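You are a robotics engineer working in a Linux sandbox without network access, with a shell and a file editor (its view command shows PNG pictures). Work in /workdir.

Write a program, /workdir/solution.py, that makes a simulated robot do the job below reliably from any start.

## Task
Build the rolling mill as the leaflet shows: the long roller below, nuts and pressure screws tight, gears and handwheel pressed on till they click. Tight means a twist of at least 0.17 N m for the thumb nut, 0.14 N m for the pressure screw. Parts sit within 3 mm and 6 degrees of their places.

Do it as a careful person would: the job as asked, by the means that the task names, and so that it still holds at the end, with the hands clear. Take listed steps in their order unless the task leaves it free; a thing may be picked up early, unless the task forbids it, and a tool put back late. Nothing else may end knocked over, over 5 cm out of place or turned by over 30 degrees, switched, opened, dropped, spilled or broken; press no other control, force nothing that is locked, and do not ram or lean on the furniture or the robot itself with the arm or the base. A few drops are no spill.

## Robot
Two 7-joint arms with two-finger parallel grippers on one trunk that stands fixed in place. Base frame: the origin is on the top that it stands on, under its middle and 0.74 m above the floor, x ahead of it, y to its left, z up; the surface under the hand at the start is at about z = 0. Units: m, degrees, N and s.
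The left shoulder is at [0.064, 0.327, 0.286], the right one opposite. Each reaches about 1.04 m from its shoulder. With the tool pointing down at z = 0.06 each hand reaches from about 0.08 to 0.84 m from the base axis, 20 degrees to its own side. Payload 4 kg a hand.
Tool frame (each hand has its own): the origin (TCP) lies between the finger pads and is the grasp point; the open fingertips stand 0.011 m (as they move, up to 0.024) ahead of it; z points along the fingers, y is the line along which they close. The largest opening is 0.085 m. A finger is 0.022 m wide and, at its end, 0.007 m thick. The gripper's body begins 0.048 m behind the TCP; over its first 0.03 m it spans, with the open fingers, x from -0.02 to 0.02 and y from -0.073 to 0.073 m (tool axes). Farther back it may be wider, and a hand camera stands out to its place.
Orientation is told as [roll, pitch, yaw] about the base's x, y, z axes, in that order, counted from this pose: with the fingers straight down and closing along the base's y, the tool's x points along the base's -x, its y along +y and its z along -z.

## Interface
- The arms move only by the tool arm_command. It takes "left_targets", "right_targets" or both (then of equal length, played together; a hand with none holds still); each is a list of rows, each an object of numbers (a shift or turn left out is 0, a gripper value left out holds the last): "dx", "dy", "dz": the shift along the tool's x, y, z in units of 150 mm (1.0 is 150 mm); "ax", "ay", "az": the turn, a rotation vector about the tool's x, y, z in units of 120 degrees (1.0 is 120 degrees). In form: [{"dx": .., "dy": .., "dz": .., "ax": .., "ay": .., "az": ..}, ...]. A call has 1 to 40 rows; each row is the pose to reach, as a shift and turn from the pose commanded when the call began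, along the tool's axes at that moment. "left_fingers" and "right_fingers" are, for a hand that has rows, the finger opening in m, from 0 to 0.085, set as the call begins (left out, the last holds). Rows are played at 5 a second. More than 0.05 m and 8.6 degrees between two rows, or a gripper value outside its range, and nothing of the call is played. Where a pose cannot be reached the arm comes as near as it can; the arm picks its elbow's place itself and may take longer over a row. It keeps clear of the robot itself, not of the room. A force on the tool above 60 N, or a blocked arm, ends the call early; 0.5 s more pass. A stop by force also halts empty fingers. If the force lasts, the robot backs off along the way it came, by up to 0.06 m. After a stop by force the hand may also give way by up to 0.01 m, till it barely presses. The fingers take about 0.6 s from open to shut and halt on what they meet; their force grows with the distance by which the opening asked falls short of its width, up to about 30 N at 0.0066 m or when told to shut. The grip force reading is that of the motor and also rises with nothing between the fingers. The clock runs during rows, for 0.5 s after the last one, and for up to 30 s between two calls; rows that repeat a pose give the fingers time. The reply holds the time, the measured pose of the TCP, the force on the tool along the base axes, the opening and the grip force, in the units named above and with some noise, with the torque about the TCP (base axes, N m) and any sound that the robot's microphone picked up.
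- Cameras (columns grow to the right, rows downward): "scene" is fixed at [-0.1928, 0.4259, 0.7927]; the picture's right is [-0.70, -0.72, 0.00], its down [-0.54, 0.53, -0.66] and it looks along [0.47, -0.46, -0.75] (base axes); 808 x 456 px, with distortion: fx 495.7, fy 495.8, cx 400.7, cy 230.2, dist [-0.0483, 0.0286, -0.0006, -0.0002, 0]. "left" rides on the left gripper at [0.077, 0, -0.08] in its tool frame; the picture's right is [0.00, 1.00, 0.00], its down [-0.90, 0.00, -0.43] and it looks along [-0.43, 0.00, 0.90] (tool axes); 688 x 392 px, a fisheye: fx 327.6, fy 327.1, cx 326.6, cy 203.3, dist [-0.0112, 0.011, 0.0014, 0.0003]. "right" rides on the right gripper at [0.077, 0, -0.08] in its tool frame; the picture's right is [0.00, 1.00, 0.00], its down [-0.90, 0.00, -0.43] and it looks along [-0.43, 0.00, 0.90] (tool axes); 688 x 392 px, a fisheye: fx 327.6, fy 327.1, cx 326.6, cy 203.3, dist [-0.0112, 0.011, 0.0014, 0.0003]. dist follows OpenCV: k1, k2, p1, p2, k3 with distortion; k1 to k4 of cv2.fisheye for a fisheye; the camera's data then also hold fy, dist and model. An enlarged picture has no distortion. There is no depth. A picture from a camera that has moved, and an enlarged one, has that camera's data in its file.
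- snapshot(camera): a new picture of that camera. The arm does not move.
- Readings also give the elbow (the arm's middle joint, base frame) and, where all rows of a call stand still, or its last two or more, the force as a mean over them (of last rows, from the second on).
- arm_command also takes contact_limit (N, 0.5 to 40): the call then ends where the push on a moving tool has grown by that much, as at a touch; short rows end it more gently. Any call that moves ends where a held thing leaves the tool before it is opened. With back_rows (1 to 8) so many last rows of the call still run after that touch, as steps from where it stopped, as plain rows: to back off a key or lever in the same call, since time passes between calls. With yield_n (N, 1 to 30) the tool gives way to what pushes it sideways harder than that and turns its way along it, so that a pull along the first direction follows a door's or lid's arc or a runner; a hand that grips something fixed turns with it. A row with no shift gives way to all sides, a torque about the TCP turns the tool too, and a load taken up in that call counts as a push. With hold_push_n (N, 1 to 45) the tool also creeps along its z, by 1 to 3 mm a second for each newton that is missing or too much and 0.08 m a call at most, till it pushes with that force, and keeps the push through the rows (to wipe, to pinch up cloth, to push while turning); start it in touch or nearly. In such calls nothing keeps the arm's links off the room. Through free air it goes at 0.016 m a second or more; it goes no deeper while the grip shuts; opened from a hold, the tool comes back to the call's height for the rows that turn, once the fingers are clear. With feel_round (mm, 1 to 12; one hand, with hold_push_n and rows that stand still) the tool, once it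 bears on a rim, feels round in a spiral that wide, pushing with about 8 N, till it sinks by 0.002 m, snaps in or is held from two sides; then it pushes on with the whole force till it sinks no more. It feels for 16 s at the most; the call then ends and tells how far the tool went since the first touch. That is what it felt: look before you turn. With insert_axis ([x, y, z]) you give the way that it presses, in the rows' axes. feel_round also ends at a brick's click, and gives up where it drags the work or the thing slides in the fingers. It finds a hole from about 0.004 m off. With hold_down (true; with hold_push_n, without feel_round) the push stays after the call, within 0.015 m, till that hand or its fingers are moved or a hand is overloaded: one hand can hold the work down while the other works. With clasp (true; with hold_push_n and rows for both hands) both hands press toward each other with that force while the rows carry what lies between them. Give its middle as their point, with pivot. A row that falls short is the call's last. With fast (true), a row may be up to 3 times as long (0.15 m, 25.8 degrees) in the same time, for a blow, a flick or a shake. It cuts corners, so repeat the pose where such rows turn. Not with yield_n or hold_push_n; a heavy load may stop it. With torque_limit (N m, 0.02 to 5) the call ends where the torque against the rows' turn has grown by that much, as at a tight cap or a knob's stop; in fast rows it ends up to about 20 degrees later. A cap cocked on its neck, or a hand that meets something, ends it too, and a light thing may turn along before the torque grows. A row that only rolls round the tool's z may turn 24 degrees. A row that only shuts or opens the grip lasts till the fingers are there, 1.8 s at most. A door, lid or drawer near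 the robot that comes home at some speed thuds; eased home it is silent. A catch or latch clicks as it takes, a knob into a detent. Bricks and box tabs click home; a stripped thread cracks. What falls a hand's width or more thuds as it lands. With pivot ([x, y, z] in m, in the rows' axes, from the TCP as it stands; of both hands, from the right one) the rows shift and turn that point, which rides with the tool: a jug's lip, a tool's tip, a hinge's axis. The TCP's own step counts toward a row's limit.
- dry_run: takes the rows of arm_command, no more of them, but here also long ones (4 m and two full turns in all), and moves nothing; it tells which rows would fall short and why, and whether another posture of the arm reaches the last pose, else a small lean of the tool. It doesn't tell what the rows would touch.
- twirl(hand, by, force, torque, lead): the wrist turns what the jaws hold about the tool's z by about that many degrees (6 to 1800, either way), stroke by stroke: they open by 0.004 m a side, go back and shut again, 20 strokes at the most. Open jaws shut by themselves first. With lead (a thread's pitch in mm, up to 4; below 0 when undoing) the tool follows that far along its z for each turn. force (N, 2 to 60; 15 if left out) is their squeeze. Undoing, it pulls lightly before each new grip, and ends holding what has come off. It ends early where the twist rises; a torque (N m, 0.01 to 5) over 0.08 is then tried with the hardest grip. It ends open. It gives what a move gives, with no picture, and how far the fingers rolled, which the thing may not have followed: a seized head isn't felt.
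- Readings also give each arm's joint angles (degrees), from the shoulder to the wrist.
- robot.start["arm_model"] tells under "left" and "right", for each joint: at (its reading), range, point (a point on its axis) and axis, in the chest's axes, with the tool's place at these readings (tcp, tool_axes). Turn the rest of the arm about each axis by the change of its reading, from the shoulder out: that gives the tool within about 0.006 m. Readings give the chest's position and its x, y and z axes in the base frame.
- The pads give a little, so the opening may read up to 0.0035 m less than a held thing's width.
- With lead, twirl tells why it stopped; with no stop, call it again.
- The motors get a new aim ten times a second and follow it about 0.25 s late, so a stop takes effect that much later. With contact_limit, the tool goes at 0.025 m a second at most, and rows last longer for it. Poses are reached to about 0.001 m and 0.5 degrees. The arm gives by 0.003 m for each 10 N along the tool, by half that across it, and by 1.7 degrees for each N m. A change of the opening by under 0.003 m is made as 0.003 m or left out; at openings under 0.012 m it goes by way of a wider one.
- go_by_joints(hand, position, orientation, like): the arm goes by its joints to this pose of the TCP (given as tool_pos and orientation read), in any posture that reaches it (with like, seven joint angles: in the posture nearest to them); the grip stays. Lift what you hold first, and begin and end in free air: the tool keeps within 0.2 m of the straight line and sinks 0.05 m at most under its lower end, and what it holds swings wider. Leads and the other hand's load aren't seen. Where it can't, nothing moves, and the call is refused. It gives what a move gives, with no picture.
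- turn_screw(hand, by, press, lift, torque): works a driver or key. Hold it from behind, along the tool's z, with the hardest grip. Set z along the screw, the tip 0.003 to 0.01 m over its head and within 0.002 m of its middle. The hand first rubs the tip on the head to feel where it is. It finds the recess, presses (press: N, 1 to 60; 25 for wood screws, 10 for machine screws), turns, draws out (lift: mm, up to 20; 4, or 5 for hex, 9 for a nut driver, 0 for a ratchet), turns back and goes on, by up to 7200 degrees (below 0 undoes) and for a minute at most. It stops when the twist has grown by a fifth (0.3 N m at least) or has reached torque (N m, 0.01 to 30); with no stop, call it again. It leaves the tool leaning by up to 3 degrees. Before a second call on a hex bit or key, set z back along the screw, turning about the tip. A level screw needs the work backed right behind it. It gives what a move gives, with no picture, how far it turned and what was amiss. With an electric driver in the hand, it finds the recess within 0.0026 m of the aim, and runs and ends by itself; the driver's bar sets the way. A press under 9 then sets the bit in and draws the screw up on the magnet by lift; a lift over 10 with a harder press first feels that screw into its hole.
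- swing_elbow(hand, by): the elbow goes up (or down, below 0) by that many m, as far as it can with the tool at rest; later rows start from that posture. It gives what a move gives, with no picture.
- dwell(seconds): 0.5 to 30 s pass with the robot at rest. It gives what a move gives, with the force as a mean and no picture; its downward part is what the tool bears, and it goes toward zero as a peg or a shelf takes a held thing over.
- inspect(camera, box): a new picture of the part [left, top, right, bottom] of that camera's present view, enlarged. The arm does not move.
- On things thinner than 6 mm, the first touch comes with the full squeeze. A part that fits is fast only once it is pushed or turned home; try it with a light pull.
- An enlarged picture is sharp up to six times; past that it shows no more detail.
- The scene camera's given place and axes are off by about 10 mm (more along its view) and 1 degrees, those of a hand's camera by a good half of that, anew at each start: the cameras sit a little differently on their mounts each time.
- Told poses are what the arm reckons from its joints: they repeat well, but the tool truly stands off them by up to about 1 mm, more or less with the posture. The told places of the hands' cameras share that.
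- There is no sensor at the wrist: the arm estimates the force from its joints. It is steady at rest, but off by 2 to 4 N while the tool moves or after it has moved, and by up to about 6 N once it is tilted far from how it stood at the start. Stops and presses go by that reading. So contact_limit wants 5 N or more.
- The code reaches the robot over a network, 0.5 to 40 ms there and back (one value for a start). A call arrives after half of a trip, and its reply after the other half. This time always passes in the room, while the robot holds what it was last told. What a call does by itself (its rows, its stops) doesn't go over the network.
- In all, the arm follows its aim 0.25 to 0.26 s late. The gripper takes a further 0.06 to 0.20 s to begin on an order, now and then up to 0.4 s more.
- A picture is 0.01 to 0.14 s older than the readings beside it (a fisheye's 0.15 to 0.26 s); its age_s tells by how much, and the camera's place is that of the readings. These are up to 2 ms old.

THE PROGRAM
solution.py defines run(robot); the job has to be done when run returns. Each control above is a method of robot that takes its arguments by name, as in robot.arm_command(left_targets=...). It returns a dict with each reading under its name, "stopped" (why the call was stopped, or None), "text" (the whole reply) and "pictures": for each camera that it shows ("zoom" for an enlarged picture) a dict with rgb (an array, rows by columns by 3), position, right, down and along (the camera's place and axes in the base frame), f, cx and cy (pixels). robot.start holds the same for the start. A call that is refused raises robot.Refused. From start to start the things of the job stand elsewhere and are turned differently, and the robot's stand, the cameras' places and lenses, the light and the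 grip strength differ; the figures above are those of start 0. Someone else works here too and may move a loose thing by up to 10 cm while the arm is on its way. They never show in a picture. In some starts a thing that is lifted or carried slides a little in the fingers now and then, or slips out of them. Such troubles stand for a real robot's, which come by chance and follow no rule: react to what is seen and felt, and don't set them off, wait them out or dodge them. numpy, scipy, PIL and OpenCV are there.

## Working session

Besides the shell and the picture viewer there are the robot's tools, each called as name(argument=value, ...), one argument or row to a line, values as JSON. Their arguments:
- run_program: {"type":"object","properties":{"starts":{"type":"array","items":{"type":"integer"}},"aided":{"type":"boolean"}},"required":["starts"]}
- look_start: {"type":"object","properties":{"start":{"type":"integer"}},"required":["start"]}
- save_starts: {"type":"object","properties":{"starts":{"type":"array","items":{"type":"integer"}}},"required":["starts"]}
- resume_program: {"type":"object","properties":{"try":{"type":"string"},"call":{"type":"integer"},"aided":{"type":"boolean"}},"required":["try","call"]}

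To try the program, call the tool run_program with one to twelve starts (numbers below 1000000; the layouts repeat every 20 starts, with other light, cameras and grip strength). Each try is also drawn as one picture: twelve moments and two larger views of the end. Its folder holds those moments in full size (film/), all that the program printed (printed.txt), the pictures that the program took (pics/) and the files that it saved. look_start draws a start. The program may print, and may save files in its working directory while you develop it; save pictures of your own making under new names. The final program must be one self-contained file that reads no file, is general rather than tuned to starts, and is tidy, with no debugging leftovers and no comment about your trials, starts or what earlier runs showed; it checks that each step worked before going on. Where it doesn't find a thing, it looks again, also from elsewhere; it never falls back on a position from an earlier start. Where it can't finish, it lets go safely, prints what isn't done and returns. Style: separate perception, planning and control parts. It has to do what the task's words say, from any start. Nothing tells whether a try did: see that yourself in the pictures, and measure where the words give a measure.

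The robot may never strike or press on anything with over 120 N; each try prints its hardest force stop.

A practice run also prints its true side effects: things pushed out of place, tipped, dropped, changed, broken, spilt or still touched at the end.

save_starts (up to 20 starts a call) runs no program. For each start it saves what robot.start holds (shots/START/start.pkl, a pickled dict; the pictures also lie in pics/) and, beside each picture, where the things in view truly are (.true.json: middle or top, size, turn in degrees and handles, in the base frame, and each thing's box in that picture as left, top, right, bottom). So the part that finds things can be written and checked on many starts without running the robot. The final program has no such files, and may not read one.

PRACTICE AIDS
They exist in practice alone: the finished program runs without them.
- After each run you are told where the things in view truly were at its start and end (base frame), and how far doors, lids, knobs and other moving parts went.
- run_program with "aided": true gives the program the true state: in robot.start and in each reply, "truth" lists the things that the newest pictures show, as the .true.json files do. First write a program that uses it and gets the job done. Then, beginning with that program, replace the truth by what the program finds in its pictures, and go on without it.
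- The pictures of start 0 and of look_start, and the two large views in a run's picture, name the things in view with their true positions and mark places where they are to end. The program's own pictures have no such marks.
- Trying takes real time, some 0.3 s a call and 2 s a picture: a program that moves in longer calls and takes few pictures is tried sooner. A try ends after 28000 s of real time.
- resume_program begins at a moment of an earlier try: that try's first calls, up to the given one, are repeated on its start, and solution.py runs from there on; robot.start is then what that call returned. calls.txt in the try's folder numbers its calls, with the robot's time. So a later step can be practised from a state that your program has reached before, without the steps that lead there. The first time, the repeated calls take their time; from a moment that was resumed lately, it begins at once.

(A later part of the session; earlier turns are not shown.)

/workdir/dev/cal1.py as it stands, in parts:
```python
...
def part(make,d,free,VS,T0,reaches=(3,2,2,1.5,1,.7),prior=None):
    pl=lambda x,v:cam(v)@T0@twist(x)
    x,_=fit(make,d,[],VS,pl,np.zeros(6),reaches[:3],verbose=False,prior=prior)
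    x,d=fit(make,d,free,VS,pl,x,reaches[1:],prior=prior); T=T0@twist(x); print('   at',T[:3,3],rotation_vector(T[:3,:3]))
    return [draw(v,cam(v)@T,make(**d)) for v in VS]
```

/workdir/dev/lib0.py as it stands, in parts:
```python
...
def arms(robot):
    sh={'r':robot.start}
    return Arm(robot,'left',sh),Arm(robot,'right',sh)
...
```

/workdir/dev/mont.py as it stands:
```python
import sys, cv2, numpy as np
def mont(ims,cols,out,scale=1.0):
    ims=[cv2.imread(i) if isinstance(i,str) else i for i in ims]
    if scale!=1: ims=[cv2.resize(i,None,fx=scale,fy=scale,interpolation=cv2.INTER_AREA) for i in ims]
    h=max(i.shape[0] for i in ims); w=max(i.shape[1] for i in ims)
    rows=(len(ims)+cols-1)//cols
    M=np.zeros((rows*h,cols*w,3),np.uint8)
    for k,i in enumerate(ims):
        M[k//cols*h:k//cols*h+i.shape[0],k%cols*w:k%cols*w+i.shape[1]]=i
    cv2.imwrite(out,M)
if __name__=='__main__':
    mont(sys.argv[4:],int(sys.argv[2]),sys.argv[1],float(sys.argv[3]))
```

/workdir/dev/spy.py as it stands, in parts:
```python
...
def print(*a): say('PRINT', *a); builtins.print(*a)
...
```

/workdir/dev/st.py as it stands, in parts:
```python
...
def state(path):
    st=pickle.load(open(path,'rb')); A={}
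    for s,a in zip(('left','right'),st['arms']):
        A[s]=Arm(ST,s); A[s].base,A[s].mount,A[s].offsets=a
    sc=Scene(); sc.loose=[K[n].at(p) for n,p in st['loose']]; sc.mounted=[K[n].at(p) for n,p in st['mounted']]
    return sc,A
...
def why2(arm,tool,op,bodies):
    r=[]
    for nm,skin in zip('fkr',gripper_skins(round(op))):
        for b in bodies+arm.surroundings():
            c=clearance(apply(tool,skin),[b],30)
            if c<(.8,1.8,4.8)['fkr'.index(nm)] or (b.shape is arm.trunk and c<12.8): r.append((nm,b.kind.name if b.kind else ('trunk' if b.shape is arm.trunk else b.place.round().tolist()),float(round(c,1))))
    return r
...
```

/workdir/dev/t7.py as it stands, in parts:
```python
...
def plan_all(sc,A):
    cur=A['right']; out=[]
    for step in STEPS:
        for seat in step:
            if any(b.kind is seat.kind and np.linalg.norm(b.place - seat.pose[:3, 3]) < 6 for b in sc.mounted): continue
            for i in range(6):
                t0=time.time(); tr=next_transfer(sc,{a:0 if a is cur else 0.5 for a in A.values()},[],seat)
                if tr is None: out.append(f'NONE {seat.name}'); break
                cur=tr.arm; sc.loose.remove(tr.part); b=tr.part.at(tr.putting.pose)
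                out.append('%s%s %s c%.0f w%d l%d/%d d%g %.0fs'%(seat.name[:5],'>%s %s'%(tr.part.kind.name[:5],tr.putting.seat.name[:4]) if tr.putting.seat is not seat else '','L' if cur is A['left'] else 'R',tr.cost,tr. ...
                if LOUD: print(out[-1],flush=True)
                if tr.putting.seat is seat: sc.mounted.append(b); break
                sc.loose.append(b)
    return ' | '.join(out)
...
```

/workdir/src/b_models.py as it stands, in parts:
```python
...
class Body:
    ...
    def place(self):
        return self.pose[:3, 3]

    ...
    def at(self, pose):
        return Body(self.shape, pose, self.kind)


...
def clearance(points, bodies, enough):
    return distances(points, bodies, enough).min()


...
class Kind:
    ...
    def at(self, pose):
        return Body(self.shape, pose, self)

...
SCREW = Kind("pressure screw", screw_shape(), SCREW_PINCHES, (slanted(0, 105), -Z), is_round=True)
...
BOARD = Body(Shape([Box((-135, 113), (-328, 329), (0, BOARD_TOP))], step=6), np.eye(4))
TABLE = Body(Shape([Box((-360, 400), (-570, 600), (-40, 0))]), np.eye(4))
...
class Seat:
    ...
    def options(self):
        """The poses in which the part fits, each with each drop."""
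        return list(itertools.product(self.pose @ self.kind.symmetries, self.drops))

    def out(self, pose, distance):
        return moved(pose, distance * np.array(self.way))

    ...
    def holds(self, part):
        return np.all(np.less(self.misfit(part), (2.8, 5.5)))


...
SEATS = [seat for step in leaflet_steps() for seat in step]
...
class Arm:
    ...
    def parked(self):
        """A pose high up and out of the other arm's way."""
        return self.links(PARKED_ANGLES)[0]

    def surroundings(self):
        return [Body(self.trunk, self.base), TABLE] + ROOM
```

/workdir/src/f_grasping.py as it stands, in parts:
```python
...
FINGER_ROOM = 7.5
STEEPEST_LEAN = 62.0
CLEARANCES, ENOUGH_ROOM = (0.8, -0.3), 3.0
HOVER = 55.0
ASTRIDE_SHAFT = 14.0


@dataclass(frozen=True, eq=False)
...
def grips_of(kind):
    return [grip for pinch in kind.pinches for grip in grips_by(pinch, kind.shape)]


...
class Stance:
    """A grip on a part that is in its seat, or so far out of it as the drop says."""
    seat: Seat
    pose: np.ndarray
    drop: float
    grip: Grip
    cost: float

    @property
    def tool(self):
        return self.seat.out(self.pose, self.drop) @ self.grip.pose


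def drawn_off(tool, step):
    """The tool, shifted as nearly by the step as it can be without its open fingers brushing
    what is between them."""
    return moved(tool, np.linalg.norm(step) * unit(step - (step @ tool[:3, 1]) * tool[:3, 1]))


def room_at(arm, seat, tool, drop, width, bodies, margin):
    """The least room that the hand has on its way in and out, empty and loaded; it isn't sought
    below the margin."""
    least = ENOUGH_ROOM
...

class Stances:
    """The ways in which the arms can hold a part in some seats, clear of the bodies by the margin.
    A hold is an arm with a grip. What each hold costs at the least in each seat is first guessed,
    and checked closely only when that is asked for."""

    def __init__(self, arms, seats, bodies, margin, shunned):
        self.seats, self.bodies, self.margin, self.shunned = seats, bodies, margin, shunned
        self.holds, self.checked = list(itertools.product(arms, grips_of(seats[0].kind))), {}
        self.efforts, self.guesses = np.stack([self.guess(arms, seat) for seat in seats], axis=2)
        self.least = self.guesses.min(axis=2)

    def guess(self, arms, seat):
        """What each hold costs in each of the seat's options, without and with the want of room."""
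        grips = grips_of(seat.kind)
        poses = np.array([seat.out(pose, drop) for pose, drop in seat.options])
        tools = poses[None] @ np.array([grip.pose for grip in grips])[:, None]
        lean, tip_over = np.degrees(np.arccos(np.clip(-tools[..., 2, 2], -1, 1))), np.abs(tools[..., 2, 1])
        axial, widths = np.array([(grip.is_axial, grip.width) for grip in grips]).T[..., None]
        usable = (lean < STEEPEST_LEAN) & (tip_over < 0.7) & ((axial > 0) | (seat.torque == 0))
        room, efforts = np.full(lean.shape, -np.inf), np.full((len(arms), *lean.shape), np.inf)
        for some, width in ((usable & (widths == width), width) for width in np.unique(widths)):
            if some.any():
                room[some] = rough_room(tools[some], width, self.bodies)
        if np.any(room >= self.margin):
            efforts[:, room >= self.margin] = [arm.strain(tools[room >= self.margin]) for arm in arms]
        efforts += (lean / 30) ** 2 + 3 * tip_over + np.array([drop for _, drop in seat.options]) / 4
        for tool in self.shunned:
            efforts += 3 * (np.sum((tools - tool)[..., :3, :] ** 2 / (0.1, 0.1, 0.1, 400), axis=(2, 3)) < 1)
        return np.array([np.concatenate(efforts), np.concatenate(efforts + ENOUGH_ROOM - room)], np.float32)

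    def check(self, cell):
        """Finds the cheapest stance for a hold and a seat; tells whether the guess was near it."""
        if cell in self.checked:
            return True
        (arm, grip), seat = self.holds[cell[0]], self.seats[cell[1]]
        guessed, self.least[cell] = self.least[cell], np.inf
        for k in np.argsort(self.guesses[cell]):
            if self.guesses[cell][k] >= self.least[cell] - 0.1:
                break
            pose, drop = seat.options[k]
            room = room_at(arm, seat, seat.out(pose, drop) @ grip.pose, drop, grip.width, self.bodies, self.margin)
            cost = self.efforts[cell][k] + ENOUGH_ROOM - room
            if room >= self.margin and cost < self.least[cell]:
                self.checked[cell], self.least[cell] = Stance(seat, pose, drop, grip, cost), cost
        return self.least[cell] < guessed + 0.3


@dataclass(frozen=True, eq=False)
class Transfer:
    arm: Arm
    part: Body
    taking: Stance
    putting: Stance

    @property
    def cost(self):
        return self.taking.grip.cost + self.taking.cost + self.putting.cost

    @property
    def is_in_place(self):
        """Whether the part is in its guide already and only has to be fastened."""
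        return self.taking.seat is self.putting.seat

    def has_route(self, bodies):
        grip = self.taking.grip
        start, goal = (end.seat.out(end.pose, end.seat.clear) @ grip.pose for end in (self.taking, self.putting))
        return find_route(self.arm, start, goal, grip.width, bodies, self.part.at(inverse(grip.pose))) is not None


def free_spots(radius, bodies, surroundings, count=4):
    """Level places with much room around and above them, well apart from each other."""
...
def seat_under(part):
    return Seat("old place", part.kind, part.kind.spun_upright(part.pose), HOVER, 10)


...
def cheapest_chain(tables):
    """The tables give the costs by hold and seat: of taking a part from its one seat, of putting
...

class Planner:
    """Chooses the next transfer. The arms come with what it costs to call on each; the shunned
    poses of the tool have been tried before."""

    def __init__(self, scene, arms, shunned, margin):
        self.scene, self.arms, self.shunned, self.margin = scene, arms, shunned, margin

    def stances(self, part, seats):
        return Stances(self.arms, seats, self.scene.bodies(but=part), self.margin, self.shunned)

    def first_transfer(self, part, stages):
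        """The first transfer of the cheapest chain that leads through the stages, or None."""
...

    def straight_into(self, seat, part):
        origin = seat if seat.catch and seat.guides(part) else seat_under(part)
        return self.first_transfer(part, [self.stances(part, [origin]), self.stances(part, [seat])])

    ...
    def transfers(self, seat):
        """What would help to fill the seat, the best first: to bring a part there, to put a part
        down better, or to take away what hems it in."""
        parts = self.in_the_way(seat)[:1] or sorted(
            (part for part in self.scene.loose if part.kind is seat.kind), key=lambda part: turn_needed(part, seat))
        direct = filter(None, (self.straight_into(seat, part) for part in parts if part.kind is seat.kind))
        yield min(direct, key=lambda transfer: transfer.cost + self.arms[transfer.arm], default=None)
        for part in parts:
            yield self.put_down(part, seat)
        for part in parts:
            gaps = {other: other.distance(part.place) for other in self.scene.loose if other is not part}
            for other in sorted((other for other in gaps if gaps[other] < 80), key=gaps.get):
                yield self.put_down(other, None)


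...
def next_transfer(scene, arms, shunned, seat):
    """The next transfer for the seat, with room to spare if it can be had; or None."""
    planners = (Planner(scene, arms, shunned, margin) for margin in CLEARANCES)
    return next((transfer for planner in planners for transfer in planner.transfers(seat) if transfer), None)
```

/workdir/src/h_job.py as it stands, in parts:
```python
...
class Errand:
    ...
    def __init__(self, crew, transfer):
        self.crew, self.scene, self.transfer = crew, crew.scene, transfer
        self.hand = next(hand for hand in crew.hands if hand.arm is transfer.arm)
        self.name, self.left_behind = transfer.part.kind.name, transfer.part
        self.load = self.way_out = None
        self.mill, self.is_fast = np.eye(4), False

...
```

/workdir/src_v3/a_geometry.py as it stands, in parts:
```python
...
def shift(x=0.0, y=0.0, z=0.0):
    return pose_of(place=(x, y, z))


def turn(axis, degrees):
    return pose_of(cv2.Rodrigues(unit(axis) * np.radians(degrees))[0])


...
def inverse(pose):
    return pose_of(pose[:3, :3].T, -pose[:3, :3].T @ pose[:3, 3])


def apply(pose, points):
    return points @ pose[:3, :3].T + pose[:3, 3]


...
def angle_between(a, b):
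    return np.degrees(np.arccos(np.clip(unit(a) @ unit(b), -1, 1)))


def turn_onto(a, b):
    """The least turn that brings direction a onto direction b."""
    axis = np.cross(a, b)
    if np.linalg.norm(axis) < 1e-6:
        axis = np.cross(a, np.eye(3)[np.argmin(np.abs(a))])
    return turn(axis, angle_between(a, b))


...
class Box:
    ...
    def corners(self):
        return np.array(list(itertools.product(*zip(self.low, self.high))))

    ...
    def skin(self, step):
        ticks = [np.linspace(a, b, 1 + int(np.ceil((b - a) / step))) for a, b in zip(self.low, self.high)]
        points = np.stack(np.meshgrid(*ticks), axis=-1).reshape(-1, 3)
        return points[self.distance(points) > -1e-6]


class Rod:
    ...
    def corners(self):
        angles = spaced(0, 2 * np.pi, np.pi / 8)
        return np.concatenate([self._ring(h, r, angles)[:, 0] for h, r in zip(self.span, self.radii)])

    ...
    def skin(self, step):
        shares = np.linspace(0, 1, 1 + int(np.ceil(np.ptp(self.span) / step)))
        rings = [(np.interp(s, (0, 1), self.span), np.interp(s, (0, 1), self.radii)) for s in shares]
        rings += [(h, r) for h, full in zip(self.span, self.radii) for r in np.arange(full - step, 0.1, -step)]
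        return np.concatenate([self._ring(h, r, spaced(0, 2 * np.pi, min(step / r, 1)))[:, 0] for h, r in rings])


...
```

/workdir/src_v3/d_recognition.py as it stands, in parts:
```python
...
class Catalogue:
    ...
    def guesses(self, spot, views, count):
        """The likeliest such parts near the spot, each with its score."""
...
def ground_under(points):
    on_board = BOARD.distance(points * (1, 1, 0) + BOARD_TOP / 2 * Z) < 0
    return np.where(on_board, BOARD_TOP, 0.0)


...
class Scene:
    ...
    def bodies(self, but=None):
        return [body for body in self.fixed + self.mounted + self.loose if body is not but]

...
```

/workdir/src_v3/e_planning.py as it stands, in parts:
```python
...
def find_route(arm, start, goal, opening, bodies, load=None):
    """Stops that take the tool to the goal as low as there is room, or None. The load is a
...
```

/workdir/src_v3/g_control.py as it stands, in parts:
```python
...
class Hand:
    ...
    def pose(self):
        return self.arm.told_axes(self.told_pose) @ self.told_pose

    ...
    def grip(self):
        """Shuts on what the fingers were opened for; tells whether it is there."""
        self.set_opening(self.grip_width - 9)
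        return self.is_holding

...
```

```bash
cd /workdir/dev; cat > w20.py <<'E'
from st import *
sc,A=state(sys.argv[1]); seat=SEATS[len(sc.mounted)]
print([(b.kind.name,b.place.round()) for b in sc.loose])
import off
_ft=Planner.first_transfer
def ft(self,part,stages):
    first, second, dead_ends = *stages[:2], 0
    fees = np.array([[self.arms[arm] + grip.cost] for arm, grip in first.holds]) / 2
    while dead_ends < 3 and (cells := cheapest_chain([stage.least + fees for stage in stages])):
        if all(stage.check(cell) for stage, cell in zip(stages, cells)):
            arm, _ = first.holds[cells[0][0]]
            transfer = Transfer(arm, part, first.checked[cells[0]], second.checked[cells[1]])
            ok=transfer.has_route(first.bodies)
            print(' chain',len(stages),'margin',self.margin,'route',ok)
            for s,c in zip(stages,cells):
                t=s.checked[c]; print('    ','L' if s.holds[c[0]][0].side>0 else 'R',t.seat.name,t.pose[:3,3].round(),t.pose[:3,2].round(2),'c%.1f'%t.cost,'w',t.grip.width,'lean %d'%angle_between(t.tool[:3,2],-Z),'y',t.tool[:3,1].round(2),'z',t.tool[:3,2].round(2))
            if ok: return transfer
            first.least[cells[0]] = second.least[cells[1]] = np.inf
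            dead_ends += 1
    print(' none',len(stages),'margin',self.margin,'dead',dead_ends)
    return None
Planner.first_transfer=ft
tr=next_transfer(sc,{A['right']:0,A['left']:.5},[],seat)
print(free_spots(SCREW.shape.radius,sc.bodies(but=tr.part),[b for a in A.values() for b in a.surroundings()]))
E
OMP_NUM_THREADS=1 python w20.py ../runs/033_start54/state12.pkl
```

```text
[('brass gear', array([ -81., -175.,   27.])), ('black gear', array([ -80., -230.,   27.])), ('handwheel', array([ -80., -292.,   50.])), ('pressure screw', array([-180.,   60.,   10.]))]
 none 2 margin 0.8 dead 0
 chain 4 margin 0.8 route False
     R old place [-180.   60.   10.] [-0.97 -0.02  0.26] c5.3 w 30 lean 60 y [ 0.02 -1.   -0.  ] z [ 0.87  0.02 -0.5 ]
     R cup [-108.  -33.   41.] [0. 0. 1.] c0.5 w 30 lean 15 y [-0.71 -0.71  0.  ] z [-0.18  0.18 -0.97]
     R old place [-108.  -33.   41.] [0. 0. 1.] c0.0 w 30 lean 0 y [ 0.5  -0.87  0.  ] z [ 0.  0. -1.]
     R pressure screw [  0.  42. 133.] [0. 0. 1.] c0.2 w 30 lean 0 y [ 0. -1.  0.] z [ 0.  0. -1.]
 chain 4 margin 0.8 route False
     R old place [-180.   60.   10.] [-0.97 -0.02  0.26] c5.3 w 30 lean 60 y [ 0.02 -1.    0.  ] z [ 0.87  0.02 -0.5 ]
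     R cup [-108.  -33.   41.] [0. 0. 1.] c0.5 w 30 lean 14 y [-0.71 -0.71  0.  ] z [-0.18  0.18 -0.97]
     R old place [-108.  -33.   41.] [0. 0. 1.] c0.0 w 30 lean 0 y [0. 1. 0.] z [ 0.  0. -1.]
     R pressure screw [  0.  42. 133.] [0. 0. 1.] c0.2 w 30 lean 0 y [0. 1. 0.] z [ 0.  0. -1.]
 chain 4 margin 0.8 route False
     R old place [-180.   60.   10.] [-0.97 -0.02  0.26] c5.1 w 30 lean 60 y [ 0.02 -1.   -0.  ] z [ 0.87  0.02 -0.5 ]
     R cup [-108.  -33.   41.] [0. 0. 1.] c0.5 w 30 lean 15 y [-0.71 -0.71  0.  ] z [-0.18  0.18 -0.97]
     R old place [-108.  -33.   41.] [0. 0. 1.] c0.0 w 30 lean 0 y [ 0.5  -0.87  0.  ] z [ 0.  0. -1.]
     R pressure screw [  0.  42. 133.] [0. 0. 1.] c0.2 w 30 lean 0 y [ 0. -1.  0.] z [ 0.  0. -1.]
 none 4 margin 0.8 dead 3
 chain 6 margin 0.8 route True
     R old place [-180.   60.   10.] [-0.97 -0.02  0.26] c0.5 w 30 lean 14 y [-0.02  1.    0.  ] z [-0.26 -0.   -0.97]
     R free place [-180.   60.   10.] [-0.97  0.    0.26] c0.7 w 30 lean 15 y [0. 1. 0.] z [-0.26  0.   -0.97]
     R old place [-180.   60.   10.] [-0.97  0.    0.26] c5.1 w 30 lean 59 y [-0. -1. -0.] z [ 0.87  0.   -0.5 ]
     R cup [-108.   28.   41.] [0. 0. 1.] c0.6 w 30 lean 15 y [-0.5   0.87  0.  ] z [ 0.22  0.13 -0.97]
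     R old place [-108.   28.   41.] [0. 0. 1.] c0.1 w 30 lean 0 y [ 0. -1.  0.] z [ 0.  0. -1.]
     R pressure screw [  0.  42. 133.] [0. 0. 1.] c0.2 w 30 lean 0 y [ 0. -1.  0.] z [ 0.  0. -1.]
[array([-20., 140.,  12.]), array([-40., 280.,  12.]), array([-180.,   60.,    0.]), array([-260., -260.,    0.])]
```

```bash
cd /workdir; rm -rf src_v4; cp -r src src_v4; cd dev; cat ed.py; cat off.py | head -20; cat > /tmp/e1.py <<'E'
import sys; sys.path.insert(0,'/workdir/dev')
p='/workdir/src/f_grasping.py'; s=open(p).read()
def sub(a,b):
    global s
    assert s.count(a)==1,(s.count(a),a); s=s.replace(a,b)
sub('''    """A grip on a part that is in its seat, or so far out of it as the drop says."""
    seat: Seat
''','''    """An arm's grip on a part that is in its seat, or so far out of it as the drop says."""
    arm: Arm
    seat: Seat
''')
sub('''        return self.seat.out(self.pose, self.drop) @ self.grip.pose

''','''        return self.seat.out(self.pose, self.drop) @ self.grip.pose

    @property
    def gate(self):
        """The tool's pose with the part just clear of the seat."""
        return self.seat.out(self.pose, self.seat.clear) @ self.grip.pose

    def leads_to(self, goal, bodies):
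        load = self.seat.kind.at(inverse(self.grip.pose))
        return find_route(self.arm, self.gate, goal, self.grip.width, bodies, load) is not None

''')
sub('''class Stances:
''','''def tools_at(seat):
    """The tool's pose for each grip and each of the seat's options."""
    poses = np.array([seat.out(pose, drop) for pose, drop in seat.options])
    return poses[None] @ np.array([grip.pose for grip in grips_of(seat.kind)])[:, None]


def resemble(tools, tool, leeway=1):
    """Which of the poses are about the same as the given one."""
    return np.sum((tools - tool)[..., :3, :] ** 2 / (0.1, 0.1, 0.1, 400), axis=(-2, -1)) < leeway ** 2


class Stances:
''')
sub('''        self.seats, self.bodies, self.margin, self.shunned = seats, bodies, margin, shunned
        self.holds, self.checked = list(itertools.product(arms, grips_of(seats[0].kind))), {}
        self.efforts, self.guesses = np.stack([self.guess(arms, seat) for seat in seats], axis=2)
''','''        self.arms, self.seats, self.bodies, self.margin, self.shunned = arms, seats, bodies, margin, shunned
        self.holds, self.checked = list(itertools.product(arms, grips_of(seats[0].kind))), {}
        self.efforts, self.guesses = np.stack([self.guess(seat) for seat in seats], axis=2)
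''')
sub('''    def guess(self, arms, seat):''','''    def guess(self, seat):''')
sub('''        grips = grips_of(seat.kind)
        poses = np.array([seat.out(pose, drop) for pose, drop in seat.options])
        tools = poses[None] @ np.array([grip.pose for grip in grips])[:, None]
''','''        arms, grips, tools = self.arms, grips_of(seat.kind), tools_at(seat)
''')
sub('''            efforts += 3 * (np.sum((tools - tool)[..., :3, :] ** 2 / (0.1, 0.1, 0.1, 400), axis=(2, 3)) < 1)
''','''            efforts += 3 * resemble(tools, tool)
''')
sub('''Stance(seat, pose, drop, grip, cost), cost
        return self.least[cell] < guessed + 0.3
''','''Stance(arm, seat, pose, drop, grip, cost), cost
        return self.least[cell] < guessed + 0.3

    def rule_out(self, stance):
        """Gives up the stance, along with those that are much like it."""
        column, alike = self.seats.index(stance.seat), resemble(tools_at(stance.seat), stance.tool, 2)
        alike = np.concatenate([alike & (arm is stance.arm) for arm in self.arms])
        self.guesses[:, column][alike] = np.inf
        for hold in np.flatnonzero(alike.any(axis=1)):
            self.checked.pop((hold, column), None)
            self.least[hold, column] = self.guesses[hold, column].min()
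''')
sub('''class Transfer:
    arm: Arm
    part: Body
''','''class Transfer:
    part: Body
''')
sub('''        return self.taking.seat is self.putting.seat

    def has_route(self, bodies):
        grip = self.taking.grip
        start, goal = (end.seat.out(end.pose, end.seat.clear) @ grip.pose for end in (self.taking, self.putting))
        return find_route(self.arm, start, goal, grip.width, bodies, self.part.at(inverse(grip.pose))) is not None
''','''        return self.taking.seat is self.putting.seat
''')
sub('''class Planner:
''','''def dead_end(stances, bodies):
    """The stance that is most likely to blame if some leg of the chain has no route; else None."""
    for taking, putting in zip(stances[::2], stances[1::2]):
        if not taking.leads_to(putting.gate, bodies):
            return max(taking, putting, key=lambda end: (not end.leads_to(end.arm.parked(), bodies), end.cost))
    return None


class Planner:
''')
a=s.index('        first, second, dead_ends = *stages[:2], 0'); b=s.index('    def straight_into')
s=s[:a]+'''        fees, dead_ends = np.array([[self.arms[arm] + grip.cost] for arm, grip in stages[0].holds]) / 2, 0
        while dead_ends < DEAD_ENDS and (cells := cheapest_chain([stage.least + fees for stage in stages])):
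            if all(stage.check(cell) for stage, cell in zip(stages, cells)):
                stances = [stage.checked[cell] for stage, cell in zip(stages, cells)]
                culprit = dead_end(stances, stages[0].bodies)
                if culprit is None:
                    return Transfer(part, *stances[:2])
                stages[stances.index(culprit)].rule_out(culprit)
                dead_ends += 1
        return None

'''+s[b:]
sub('self.arms[transfer.arm]','self.arms[transfer.taking.arm]')
sub('ASTRIDE_SHAFT = 14.0\n','ASTRIDE_SHAFT = 14.0\nDEAD_ENDS = 12\n')
open(p,'w').write(s)
p='/workdir/src/h_job.py'; s=open(p).read()
sub('hand.arm is transfer.arm','hand.arm is transfer.taking.arm')
open(p,'w').write(s)
E
python /tmp/e1.py; sed -i 's/cur=tr.arm;/cur=tr.taking.arm;/' t7.py
cat > w20.py <<'E'
from st import *
import off
_de=dead_end
def de(stances,bodies):
    t0=time.time(); c=_de(stances,bodies); print(' chain',len(stances),'%.1fs'%(time.time()-t0))
    for t in stances: print('   ','*' if t is c else ' ','L' if t.arm.side>0 else 'R',t.seat.name,t.pose[:3,3].round(),t.pose[:3,2].round(2),'c%.1f'%t.cost,'w',t.grip.width,'lean %d'%angle_between(t.tool[:3,2],-Z),'y',t.tool[:3,1].round(2),'z',t.tool[:3,2].round(2))
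    return c
Planner.first_transfer.__globals__['dead_end']=de
sc,A=state(sys.argv[1]); seat=SEATS[len(sc.mounted)]
t0=time.time(); tr=next_transfer(sc,{A['right']:0,A['left']:.5},[],seat); print(time.time()-t0)
E
OMP_NUM_THREADS=1 python w20.py ../runs/033_start54/state12.pkl
```

```text
def sub(p,a,b):
    p='/workdir/'+p; s=open(p).read(); assert s.count(a)==1,(p,a,s.count(a)); open(p,'w').write(s.replace(a,b))
def between(p,a,b,new):
    p='/workdir/'+p; s=open(p).read(); i=s.index(a); j=s.index(b,i) if b else len(s); open(p,'w').write(s[:i]+new+s[j:])
import sys,glob,pickle,time,json
sys.path.insert(0,'/workdir/dev')
exec(''.join(open(f).read() for f in sorted(glob.glob('/workdir/src/*.py'))))
from mont import mont
np.set_printoptions(precision=2,suppress=True,linewidth=170)
def mkview(d,cal):
    t=d['told']; pic=dict(rgb=cv2.imdecode(d['rgb'],1),f=d['f'],cx=d['c'][0],cy=d['c'][1],right=t[:3,0],down=t[:3,1],along=t[:3,2],position=t[:3,3]/1000)
    return View(pic,cal,d['tool'],d['opening'])
ST=pickle.load(open('/workdir/shots/0/start.pkl','rb'))
def load(run):
    D,C=pickle.load(open(glob.glob(f'/workdir/runs/{run}/D.pkl')[0],'rb')); A={}; out=[]
    for k,v in C.items():
        A[k]=Arm(ST,k); A[k].base,A[k].mount=v[:2]
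        if len(v)>2: A[k].offsets=v[2]
    for name,side,d in D:
        v=mkview(d,A[side]); v.name,v.side=name,side; out.append(v)
    return out,A
def draw(v,bodies,others=(),col=(0,255,255),im=None,r=16):
    im=v.rgb[:,:,::-1].copy() if im is None else im
    for b in bodies:
 chain 4 5.8s
    * R old place [-180.   60.   10.] [-0.97 -0.02  0.26] c5.3 w 30 lean 60 y [ 0.02 -1.   -0.  ] z [ 0.87  0.02 -0.5 ]
      R cup [-108.  -33.   41.] [0. 0. 1.] c0.5 w 30 lean 15 y [-0.71 -0.71  0.  ] z [-0.18  0.18 -0.97]
      R old place [-108.  -33.   41.] [0. 0. 1.] c0.0 w 30 lean 0 y [ 0.5  -0.87  0.  ] z [ 0.  0. -1.]
      R pressure screw [  0.  42. 133.] [0. 0. 1.] c0.2 w 30 lean 0 y [ 0. -1.  0.] z [ 0.  0. -1.]
 chain 4 4.7s
    * L old place [-180.   60.   10.] [-0.97 -0.02  0.26] c6.5 w 30 lean 32 y [-0.05 -0.97 -0.25] z [ 0.5   0.19 -0.84]
      L cup [-108.  -33.   41.] [0. 0. 1.] c2.5 w 30 lean 45 y [-1.  0.  0.] z [ 0.    0.71 -0.71]
      R old place [-108.  -33.   41.] [0. 0. 1.] c0.0 w 30 lean 0 y [0. 1. 0.] z [ 0.  0. -1.]
      R pressure screw [  0.  42. 133.] [0. 0. 1.] c0.2 w 30 lean 0 y [0. 1. 0.] z [ 0.  0. -1.]
 chain 4 5.7s
    * L old place [-180.   60.   10.] [-0.97 -0.02  0.26] c6.0 w 30 lean 45 y [-0.02  1.    0.  ] z [ 0.71  0.01 -0.71]
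      L cup [-108.   28.   41.] [0. 0. 1.] c3.9 w 30 lean 29 y [ 0.87 -0.5   0.  ] z [ 0.25  0.43 -0.87]
      R old place [-108.   28.   41.] [0. 0. 1.] c0.1 w 30 lean 0 y [ 0. -1.  0.] z [ 0.  0. -1.]
      R pressure screw [  0.  42. 133.] [0. 0. 1.] c0.2 w 30 lean 0 y [ 0. -1.  0.] z [ 0.  0. -1.]
 chain 6 5.6s
      R old place [-180.   60.   10.] [-0.97 -0.02  0.26] c0.5 w 30 lean 14 y [-0.02  1.    0.  ] z [-0.26 -0.   -0.97]
      R free place [-180.   60.   10.] [-0.97  0.    0.26] c0.7 w 30 lean 15 y [0. 1. 0.] z [-0.26  0.   -0.97]
    * R old place [-180.   60.   10.] [-0.97  0.    0.26] c5.1 w 30 lean 59 y [ 0. -1.  0.] z [ 0.87  0.   -0.5 ]
      R cup [-108.  -33.   41.] [0. 0. 1.] c0.5 w 30 lean 14 y [-0.71 -0.71  0.  ] z [-0.18  0.18 -0.97]
      R old place [-108.  -33.   41.] [0. 0. 1.] c0.0 w 30 lean 0 y [ 0.5  -0.87  0.  ] z [ 0.  0. -1.]
      R pressure screw [  0.  42. 133.] [0. 0. 1.] c0.2 w 30 lean 0 y [ 0. -1.  0.] z [ 0.  0. -1.]
 chain 6 2.5s
      R old place [-180.   60.   10.] [-0.97 -0.02  0.26] c0.5 w 30 lean 14 y [-0.02  1.    0.  ] z [-0.26 -0.   -0.97]
      R free place [-20. 140.  22.] [ 0.68 -0.68  0.26] c1.1 w 30 lean 15 y [-0.71 -0.71  0.  ] z [ 0.18 -0.18 -0.97]
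      L old place [-20. 140.  22.] [ 0.68 -0.68  0.26] c1.4 w 30 lean 20 y [ 0.73  0.64 -0.25] z [-0.35  0.03 -0.94]
      L cup [-108.   28.   41.] [0. 0. 1.] c4.2 w 30 lean 60 y [-1.  0.  0.] z [ 0.    0.87 -0.5 ]
      R old place [-108.   28.   41.] [0. 0. 1.] c0.1 w 30 lean 0 y [ 0. -1.  0.] z [ 0.  0. -1.]
      R pressure screw [  0.  42. 133.] [0. 0. 1.] c0.2 w 30 lean 0 y [ 0. -1.  0.] z [ 0.  0. -1.]
46.34848141670227
```

```bash
cd /workdir/dev; cat > w21.py <<'E'
from st import *
seed=int(sys.argv[1]); rng=np.random.default_rng(seed); n=int(sys.argv[2])
runs=sorted(glob.glob('/workdir/runs/03[23]_start*'))
for trial in range(n):
    run=runs[rng.integers(len(runs))] if rng.random()<0.6 else rng.choice([r for r in runs if r.endswith(('54','45','53'))])
    k=int(rng.choice([1,3,4,6,7,7,9,10,10,11,12,12,12])); sc,A=state(f'{run}/state{k:02d}.pkl'); seat=SEATS[k]; kind=seat.kind
    sc.loose=[b for b in sc.loose if b.kind is not kind]
    sur=[b for a in A.values() for b in a.surroundings() if b is not TABLE]
    while True:
        p=np.array([rng.uniform(-230,100),rng.uniform(-330,330),0.]); rest=kind.rests[rng.integers(len(kind.rests))]
        if kind is SCREW and rng.random()<0.7: rest=kind.rests[0]
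        p[2]=ground_under(p)-np.min(kind.shape.corners@rest)
        b=kind.at(shift(*p)@turn(Z,rng.uniform(0,360))@turn_onto(rest,Z)); sk=apply(b.pose,b.shape.skin(3))
        if np.ptp(ground_under(sk))==0 and clearance(sk,[x for x in sc.bodies() if x is not BOARD],5)>2 and clearance(sk,sur,40)>25: break
    sc.loose.append(b); cur=A['right']; out=[]; T=time.time(); res='LOOP'
    pickle.dump((run,k,b.pose),open(f'/tmp/w21_{seed}_{trial}.pkl','wb'))
    for i in range(7):
        tr=next_transfer(sc,{a:0 if a is cur else 0.5 for a in A.values()},[],seat)
        if tr is None: res='NONE'; break
        cur=tr.taking.arm; sc.loose.remove(tr.part); nb=tr.part.at(tr.putting.pose)
        out.append('%s %s c%.0f l%d/%d'%('L' if cur.side>0 else 'R',(tr.part.kind.name[:5]+'>' if tr.part.kind is not kind else '')+tr.putting.seat.name[:4],tr.cost,angle_between(tr.taking.tool[:3,2],-Z),angle_between(tr.putting.tool[:3,2],-Z)))
        if tr.putting.seat is seat: res='ok'; break
        sc.loose.append(nb)
    print(res,seed,trial,run[-2:],seat.name[:9],p.round(),b.pose[:3,2].round(1),'%.0fs'%(time.time()-T),' | '.join(out),flush=True)
E
export OMP_NUM_THREADS=1; (python w21.py 1 70 > /tmp/w21a.txt 2>&1 &) ; python w21.py 2 70 > /tmp/w21b.txt 2>&1; cat /tmp/w21a.txt /tmp/w21b.txt | cut -c1-5 | sort | uniq -c
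```

```text
Still running in the background as job /tmp/bash_jobs.1000/065d568ddd99 (pid 8341).
```

```bash
cat /tmp/w21a.txt /tmp/w21b.txt | cut -c1-4 | cut -d' ' -f1 | sort | uniq -c; cat /tmp/w21a.txt /tmp/w21b.txt | awk -F'|' '!/^ok/ || NF>3' | cut -c1-260
```

```text
      2 NONE
    100 ok
NONE 1 4 21 upper bea [  30. -204.   23.] [ 0.9 -0.4  0. ] 10s 
ok 1 12 53 upper bea [-82. -87.  19.] [0. 0. 1.] 81s L free c5 l15/15 | R free c15 l45/44 | L free c10 l45/45 | L uppe c6 l0/0
ok 1 14 23 thumb nut [-160. -242.   15.] [-0.  0. -1.] 71s L free c4 l0/0 | L free c16 l45/45 | R free c9 l45/45 | R thum c1 l0/0
NONE 1 16 54 upper bea [-18. -79.  29.] [1. 0. 0.] 30s R thumb>free c1 l15/15 | R top b>free c3 l15/14
ok 1 32 30 upper bea [-211.   92.    7.] [0. 0. 1.] 101s R free c10 l29/59 | R free c1 l0/0 | R free c7 l45/44 | R uppe c6 l0/0
ok 1 52 45 lower bea [-20. -95.  19.] [-0. -0. -1.] 80s L free c1 l0/0 | R free c9 l29/60 | R free c1 l0/0 | L lowe c11 l45/45
ok 2 29 53 upper bea [  49. -297.   19.] [0. 0. 1.] 64s L free c13 l29/59 | L free c1 l14/14 | L free c7 l45/45 | L uppe c6 l0/0
ok 2 30 32 upper bea [  65. -131.   19.] [0. 0. 1.] 164s R free c2 l0/0 | R free c13 l45/44 | L free c11 l45/45 | L uppe c6 l0/0
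ok 2 31 26 upper bea [-84. 138.  19.] [0. 0. 1.] 82s L free c10 l29/59 | L free c1 l0/0 | L free c7 l45/44 | R uppe c6 l0/0
```

```bash
cd /workdir/dev; cat > w22.py <<'E'
from st import *
run,k,pose=pickle.load(open(f'/tmp/w21_{sys.argv[1]}_{sys.argv[2]}.pkl','rb'))
sc,A=state(f'{run}/state{k:02d}.pkl'); seat=SEATS[k]; kind=seat.kind
sc.loose=[b for b in sc.loose if b.kind is not kind]; b=kind.at(pose); sc.loose.append(b)
print(run,k,pose.round(2))
for margin in (0.8,-0.3):
    P=Planner(sc,{a:0 for a in A.values()},[],margin); S=P.stances(b,[seat_under(b)])
    print(margin,'finite',np.isfinite(S.least).sum())
    idx=np.argsort(S.least[:,0])[:8]
    for h in idx:
        if not np.isfinite(S.least[h,0]): break
        arm,g=S.holds[h]; o=np.argmin(S.guesses[h,0]); t=tools_at(S.seats[0])[h%len(grips_of(kind)),o]
        print('L' if arm.side>0 else 'R','w',g.width,'z',t[:3,2],'y',t[:3,1],[(d,why2(arm,drawn_off(t,d*Z),g.width+FINGER_ROOM,S.bodies)) for d in (0,21,56)])
    for h in range(len(S.holds)):
        if np.isfinite(S.least[h,0]): S.check((h,0))
    print('checked',[(round(s.cost,1),s.grip.width,s.tool[:3,2].round(1).tolist(), s.leads_to(s.arm.parked(),S.bodies)) for s in list(S.checked.values())[:6]])
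E
export OMP_NUM_THREADS=1; python w22.py 1 4 | cut -c1-330; python w22.py 1 16 | cut -c1-330
```

```text
/workdir/runs/032_start21 7 [[   0.36   -0.      0.93   29.74]
 [   0.93    0.     -0.36 -203.53]
 [   0.      1.      0.     23.4 ]
 [   0.      0.      0.      1.  ]]
0.8 finite 0
checked []
-0.3 finite 10
R w 33.6 z [-0.24  0.09 -0.97] y [-0.36 -0.93  0.  ] [(0, [('f', 'top bridge', -0.7)]), (21, []), (56, [])]
R w 33.6 z [-0.24  0.09 -0.97] y [-0.36 -0.93  0.  ] [(0, [('f', 'top bridge', -0.7)]), (21, []), (56, [])]
R w 33.6 z [-0.24  0.09 -0.97] y [ 0.36  0.93 -0.  ] [(0, [('f', 'top bridge', -0.7)]), (21, []), (56, [])]
R w 33.6 z [-0.24  0.09 -0.97] y [0.36 0.93 0.  ] [(0, [('f', 'top bridge', -0.7)]), (21, []), (56, [])]
R w 13.9 z [-0.31 -0.81 -0.5 ] y [ 0.93 -0.36  0.  ] [(0, [('f', [0.0, 0.0, 0.0], 0.5), ('f', 'top bridge', -4.1), ('k', [75.0, -200.0, 12.0], 1.5), ('k', 'top bridge', -0.7), ('r', [0.0, 0.0, 0.0], 2.7), ('r', [0.0, 0.0, 0.0], -6.0), ('r', [0.0, 0.0, 0.0], -11.5), ('r', [122.0, 0.0, 0.0], -2.2)]), (21, [('r', [0.0, 0.0, 0.0], 4
R w 13.9 z [-0.31 -0.81 -0.5 ] y [ 0.93 -0.36  0.  ] [(0, [('f', [0.0, 0.0, 0.0], 0.5), ('f', 'top bridge', -4.1), ('k', [75.0, -200.0, 12.0], 1.5), ('k', 'top bridge', -0.7), ('r', [0.0, 0.0, 0.0], 2.7), ('r', [0.0, 0.0, 0.0], -6.0), ('r', [0.0, 0.0, 0.0], -11.5), ('r', [122.0, 0.0, 0.0], -2.2)]), (21, [('r', [0.0, 0.0, 0.0], 4
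L w 13.9 z [-0.31 -0.81 -0.5 ] y [ 0.93 -0.36  0.  ] [(0, [('f', [0.0, 0.0, 0.0], 0.5), ('f', 'top bridge', -4.1), ('k', [75.0, -200.0, 12.0], 1.5), ('k', 'top bridge', -0.7), ('r', [0.0, 0.0, 0.0], 2.7), ('r', [0.0, 0.0, 0.0], -6.0), ('r', [0.0, 0.0, 0.0], -11.5), ('r', [122.0, 0.0, 0.0], -2.2)]), (21, [('r', [0.0, 0.0, 0.0], 4
L w 13.9 z [-0.31 -0.81 -0.5 ] y [ 0.93 -0.36  0.  ] [(0, [('f', [0.0, 0.0, 0.0], 0.5), ('f', 'top bridge', -4.1), ('k', [75.0, -200.0, 12.0], 1.5), ('k', 'top bridge', -0.7), ('r', [0.0, 0.0, 0.0], 2.7), ('r', [0.0, 0.0, 0.0], -6.0), ('r', [0.0, 0.0, 0.0], -11.5), ('r', [122.0, 0.0, 0.0], -2.2)]), (21, [('r', [0.0, 0.0, 0.0], 4
checked []
/workdir/runs/033_start54 7 [[ -0.     0.02   1.   -18.3 ]
 [ -0.    -1.     0.02 -78.55]
 [  1.     0.     0.    28.8 ]
 [  0.     0.     0.     1.  ]]
0.8 finite 52
R w 13.9 z [ 0. -0. -1.] y [1.   0.02 0.  ] [(0, [('f', 'long roller', -3.9), ('k', 'long roller', -0.3), ('k', 'short roller', -3.2)]), (21, [('f', 'long roller', -4.0), ('f', 'short roller', 0.7), ('k', 'short roller', -2.2)]), (56, [('f', 'short roller', 0.3)])]
R w 13.9 z [ 0. -0. -1.] y [1.   0.02 0.  ] [(0, [('f', 'long roller', -3.9), ('k', 'long roller', -0.3), ('k', 'short roller', -3.2)]), (21, [('f', 'long roller', -4.0), ('f', 'short roller', 0.7), ('k', 'short roller', -2.2)]), (56, [('f', 'short roller', 0.3)])]
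L w 13.9 z [ 0. -0. -1.] y [-1.   -0.02 -0.  ] [(0, [('f', 'long roller', -3.9), ('k', 'long roller', -0.3), ('k', 'short roller', -3.2)]), (21, [('f', 'long roller', -4.0), ('f', 'short roller', 0.7), ('k', 'short roller', -2.2)]), (56, [('f', 'short roller', 0.3)])]
L w 13.9 z [ 0. -0. -1.] y [-1.   -0.02 -0.  ] [(0, [('f', 'long roller', -3.9), ('k', 'long roller', -0.3), ('k', 'short roller', -3.2)]), (21, [('f', 'long roller', -4.0), ('f', 'short roller', 0.7), ('k', 'short roller', -2.2)]), (56, [('f', 'short roller', 0.3)])]
L w 13.9 z [ 0. -0. -1.] y [-1.   -0.02 -0.  ] [(0, [('f', 'long roller', -3.7), ('k', 'long roller', -2.7), ('k', 'short roller', -3.0)]), (21, [('f', 'long roller', -4.1), ('k', 'short roller', -2.2)]), (56, [('f', 'short roller', 0.3)])]
L w 13.9 z [ 0. -0. -1.] y [-1.   -0.02 -0.  ] [(0, [('f', 'long roller', -3.7), ('k', 'long roller', -2.7), ('k', 'short roller', -3.0)]), (21, [('f', 'long roller', -4.1), ('k', 'short roller', -2.2)]), (56, [('f', 'short roller', 0.3)])]
L w 13.9 z [-0.01  0.26 -0.97] y [-1.   -0.02 -0.  ] [(0, [('f', 'long roller', -4.1), ('k', 'long roller', -0.0)]), (21, [('f', 'long roller', -4.0)]), (56, [('f', 'short roller', 0.2)])]
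L w 13.9 z [-0.01  0.26 -0.97] y [-1.   -0.02 -0.  ] [(0, [('f', 'long roller', -4.1), ('k', 'long roller', -2.8)]), (21, [('f', 'long roller', -4.0)]), (56, [('f', 'short roller', 0.1)])]
checked []
-0.3 finite 160
R w 13.9 z [ 0. -0. -1.] y [1.   0.02 0.  ] [(0, [('f', 'long roller', -3.9), ('k', 'long roller', -0.3), ('k', 'short roller', -3.2)]), (21, [('f', 'long roller', -4.0), ('f', 'short roller', 0.7), ('k', 'short roller', -2.2)]), (56, [('f', 'short roller', 0.3)])]
R w 13.9 z [ 0. -0. -1.] y [1.   0.02 0.  ] [(0, [('f', 'long roller', -3.9), ('k', 'long roller', -0.3), ('k', 'short roller', -3.2)]), (21, [('f', 'long roller', -4.0), ('f', 'short roller', 0.7), ('k', 'short roller', -2.2)]), (56, [('f', 'short roller', 0.3)])]
L w 13.9 z [ 0. -0. -1.] y [-1.   -0.02 -0.  ] [(0, [('f', 'long roller', -3.9), ('k', 'long roller', -0.3), ('k', 'short roller', -3.2)]), (21, [('f', 'long roller', -4.0), ('f', 'short roller', 0.7), ('k', 'short roller', -2.2)]), (56, [('f', 'short roller', 0.3)])]
L w 13.9 z [ 0. -0. -1.] y [-1.   -0.02 -0.  ] [(0, [('f', 'long roller', -3.9), ('k', 'long roller', -0.3), ('k', 'short roller', -3.2)]), (21, [('f', 'long roller', -4.0), ('f', 'short roller', 0.7), ('k', 'short roller', -2.2)]), (56, [('f', 'short roller', 0.3)])]
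L w 13.9 z [ 0. -0. -1.] y [-1.   -0.02 -0.  ] [(0, [('f', 'long roller', -3.7), ('k', 'long roller', -2.7), ('k', 'short roller', -3.0)]), (21, [('f', 'long roller', -4.1), ('k', 'short roller', -2.2)]), (56, [('f', 'short roller', 0.3)])]
L w 13.9 z [ 0. -0. -1.] y [-1.   -0.02 -0.  ] [(0, [('f', 'long roller', -3.7), ('k', 'long roller', -2.7), ('k', 'short roller', -3.0)]), (21, [('f', 'long roller', -4.1), ('k', 'short roller', -2.2)]), (56, [('f', 'short roller', 0.3)])]
L w 13.9 z [-0.01  0.26 -0.97] y [-1.   -0.02 -0.  ] [(0, [('f', 'long roller', -4.1), ('k', 'long roller', -2.8)]), (21, [('f', 'long roller', -4.0)]), (56, [('f', 'short roller', 0.1)])]
L w 13.9 z [-0.01  0.26 -0.97] y [-1.   -0.02 -0.  ] [(0, [('f', 'long roller', -4.1), ('k', 'long roller', -0.0)]), (21, [('f', 'long roller', -4.0)]), (56, [('f', 'short roller', 0.2)])]
checked []
```

```bash
cd /workdir; sed -i 's/^CLEARANCES, ENOUGH_ROOM = (0.8, -0.3), 3.0/CLEARANCES, ENOUGH_ROOM = (0.8, -0.3, -0.9), 3.0/' src/f_grasping.py; grep -n CLEARANCES src/*.py; sleep 420; cat /tmp/w21a.txt /tmp/w21b.txt | cut -c1-4 | cut -d' ' -f1 | sort | uniq -c; cat /tmp/w21a.txt /tmp/w21b.txt | awk -F'|' '!/^ok/' | cut -c1-260
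```

```text
src/f_grasping.py:9:CLEARANCES, ENOUGH_ROOM = (0.8, -0.3, -0.9), 3.0
src/f_grasping.py:318:    planners = (Planner(scene, arms, shunned, margin) for margin in CLEARANCES)
      2 NONE
    138 ok
NONE 1 4 21 upper bea [  30. -204.   23.] [ 0.9 -0.4  0. ] 10s 
NONE 1 16 54 upper bea [-18. -79.  29.] [1. 0. 0.] 30s R thumb>free c1 l15/15 | R top b>free c3 l15/14
```

```bash
cd /workdir/runs; for f in 0[23]*_start*/log.txt; do grep -H -B1 -A8 'has slipped\|no longer between\|shut on nothing' $f | awk -v f=$f '/left the tool/{match($0,/at \[[^]]*\]/); p=substr($0,RSTART,RLENGTH); w=$5} /found [0-9]+s/{ if(p!=""){ i=index($0,"views; of"); print substr(f,1,11), w, p, substr($0,i+10,110); p=""}}'; done | sed 's/  */ /g' | cut -c1-200
```

```text
024_start16 ease<back_out<pick_up at [-96.03 269.91 72.72] {'short bearing block': 1} [('short b', [-101.0, 269.0, 20.0], 179, 0.83)]
024_start6/ go_by_joints<travel<put at [ -8.24 -136. 79.95] {'handwheel': 1} [('handwhe', [-56.0, -150.0, 28.0], 14, 0.54)]
026_start1/ ease<back_out<pick_up at [-95.44 270.01 67.09] {'short bearing block': 1} [('short b', [-95.0, 270.0, 19.0], 179, 0.89)]
026_start10 ease<back_out<pick_up at [-22.39 140.51 65.22] {'thumb nut': 1} [('thumb n', [-22.0, 140.0, 12.0], 2, 0.73)]
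026_start17 go_by_joints<travel<put at [ -12.97 -119.47 104.13] {'black gear': 1} [('black g', [-22.0, -64.0, 38.0], 73, 0.6)]
030_start24 ease<back_out<pick_up at [-95.31 270.13 77.75] {'short bearing block': 1} [('short b', [-94.0, 270.0, 19.0], 179, 0.88)]
030_start24 ease<back_out<pick_up at [-108.45 28.25 113.65] {'pressure screw': 1} [('pressur', [-109.0, 29.0, 42.0], 2, 0.67)]
030_start33 go_by_joints<travel<put at [-179.62 -99.8 69.48] {'tall bearing block': 1} [('tall be', [-180.0, -98.0, 11.0], 90, 0.77)]
032_start26 go_by_joints<travel<put at [ -8.91 -146.94 94.83] {'handwheel': 1} [('handwhe', [-50.0, -155.0, 25.0], 10, 0.64)]
032_start26 go_by_joints<travel<put at [ -32.07 -134.64 87.53] {'handwheel': 1} [('handwhe', [-1.0, -123.0, 20.0], 5, 0.58)]
032_start30 go_by_joints<travel<put at [-132.28 130.98 116.05] {'short bearing block': 1} [('short b', [-154.0, 141.0, 13.0], 90, 0.85)]
032_start30 ease<back_out<pick_up at [83.71 97.85 71.97] {'short bearing block': 1} [('short b', [85.0, 96.0, 20.0], 0, 0.9)]
032_start30 go_by_joints<travel<put at [ 37.63 138.21 175.03] {'tall bearing block': 1} [('tall be', [40.0, 138.0, 28.0], 0, 0.85)]
032_start30 go_by_joints<travel<put at [-73.58 242.07 121.24] {'short bearing block': 1} [('short b', [-76.0, 260.0, 20.0], 180, 0.86)]
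032_start30 ease<back_out<pick_up at [-161.7 -56.27 48.26] {'thumb nut': 1} [('thumb n', [-166.0, -56.0, -0.0], 2, 0.8)]
032_start30 ease<back_out<pick_up at [ 60.97 -119.73 92.01] {'thumb nut': 1} [('thumb n', [62.0, -121.0, 12.0], 0, 0.75)]
032_start45 ease<back_out<pick_up at [102.91 303.87 108.14] {'tall bearing block': 1, 'pressure screw': 1} [('tall be', [102.0, 307.0, 28.0], 180, 0.86)]
032_start45 ease<back_out<pick_up at [-156.87 -266.45 86.9 ] {'pressure screw': 2} [('pressur', [-188.0, -234.0, 10.0], 75, 0.75)]
032_start49 ease<back_out<pick_up at [-109.05 27.15 108.76] {'pressure screw': 1} [('pressur', [-109.0, 27.0, 42.0], 3, 0.64)]
033_start42 ease<back_out<pick_up at [ 80.92 -100.47 72.63] {'short bearing block': 1} [('short b', [80.0, -102.0, 19.0], 0, 0.88)]
033_start42 travel<put<run at [ -1.94 -194.82 159.82] {'top bridge': 1} [('top bri', [1.0, -201.0, 21.0], 0, 0.77)]
033_start54 go_by_joints<travel<put at [-111.29 92.7 133.73] {'short bearing block': 1} [('short b', [-125.0, 85.0, 19.0], 1, 0.88)]
033_start54 ease<back_out<pick_up at [-195.19 31.95 68.55] {'pressure screw': 1} [('pressur', [-187.0, 39.0, 11.0], 74, 0.74)]
```

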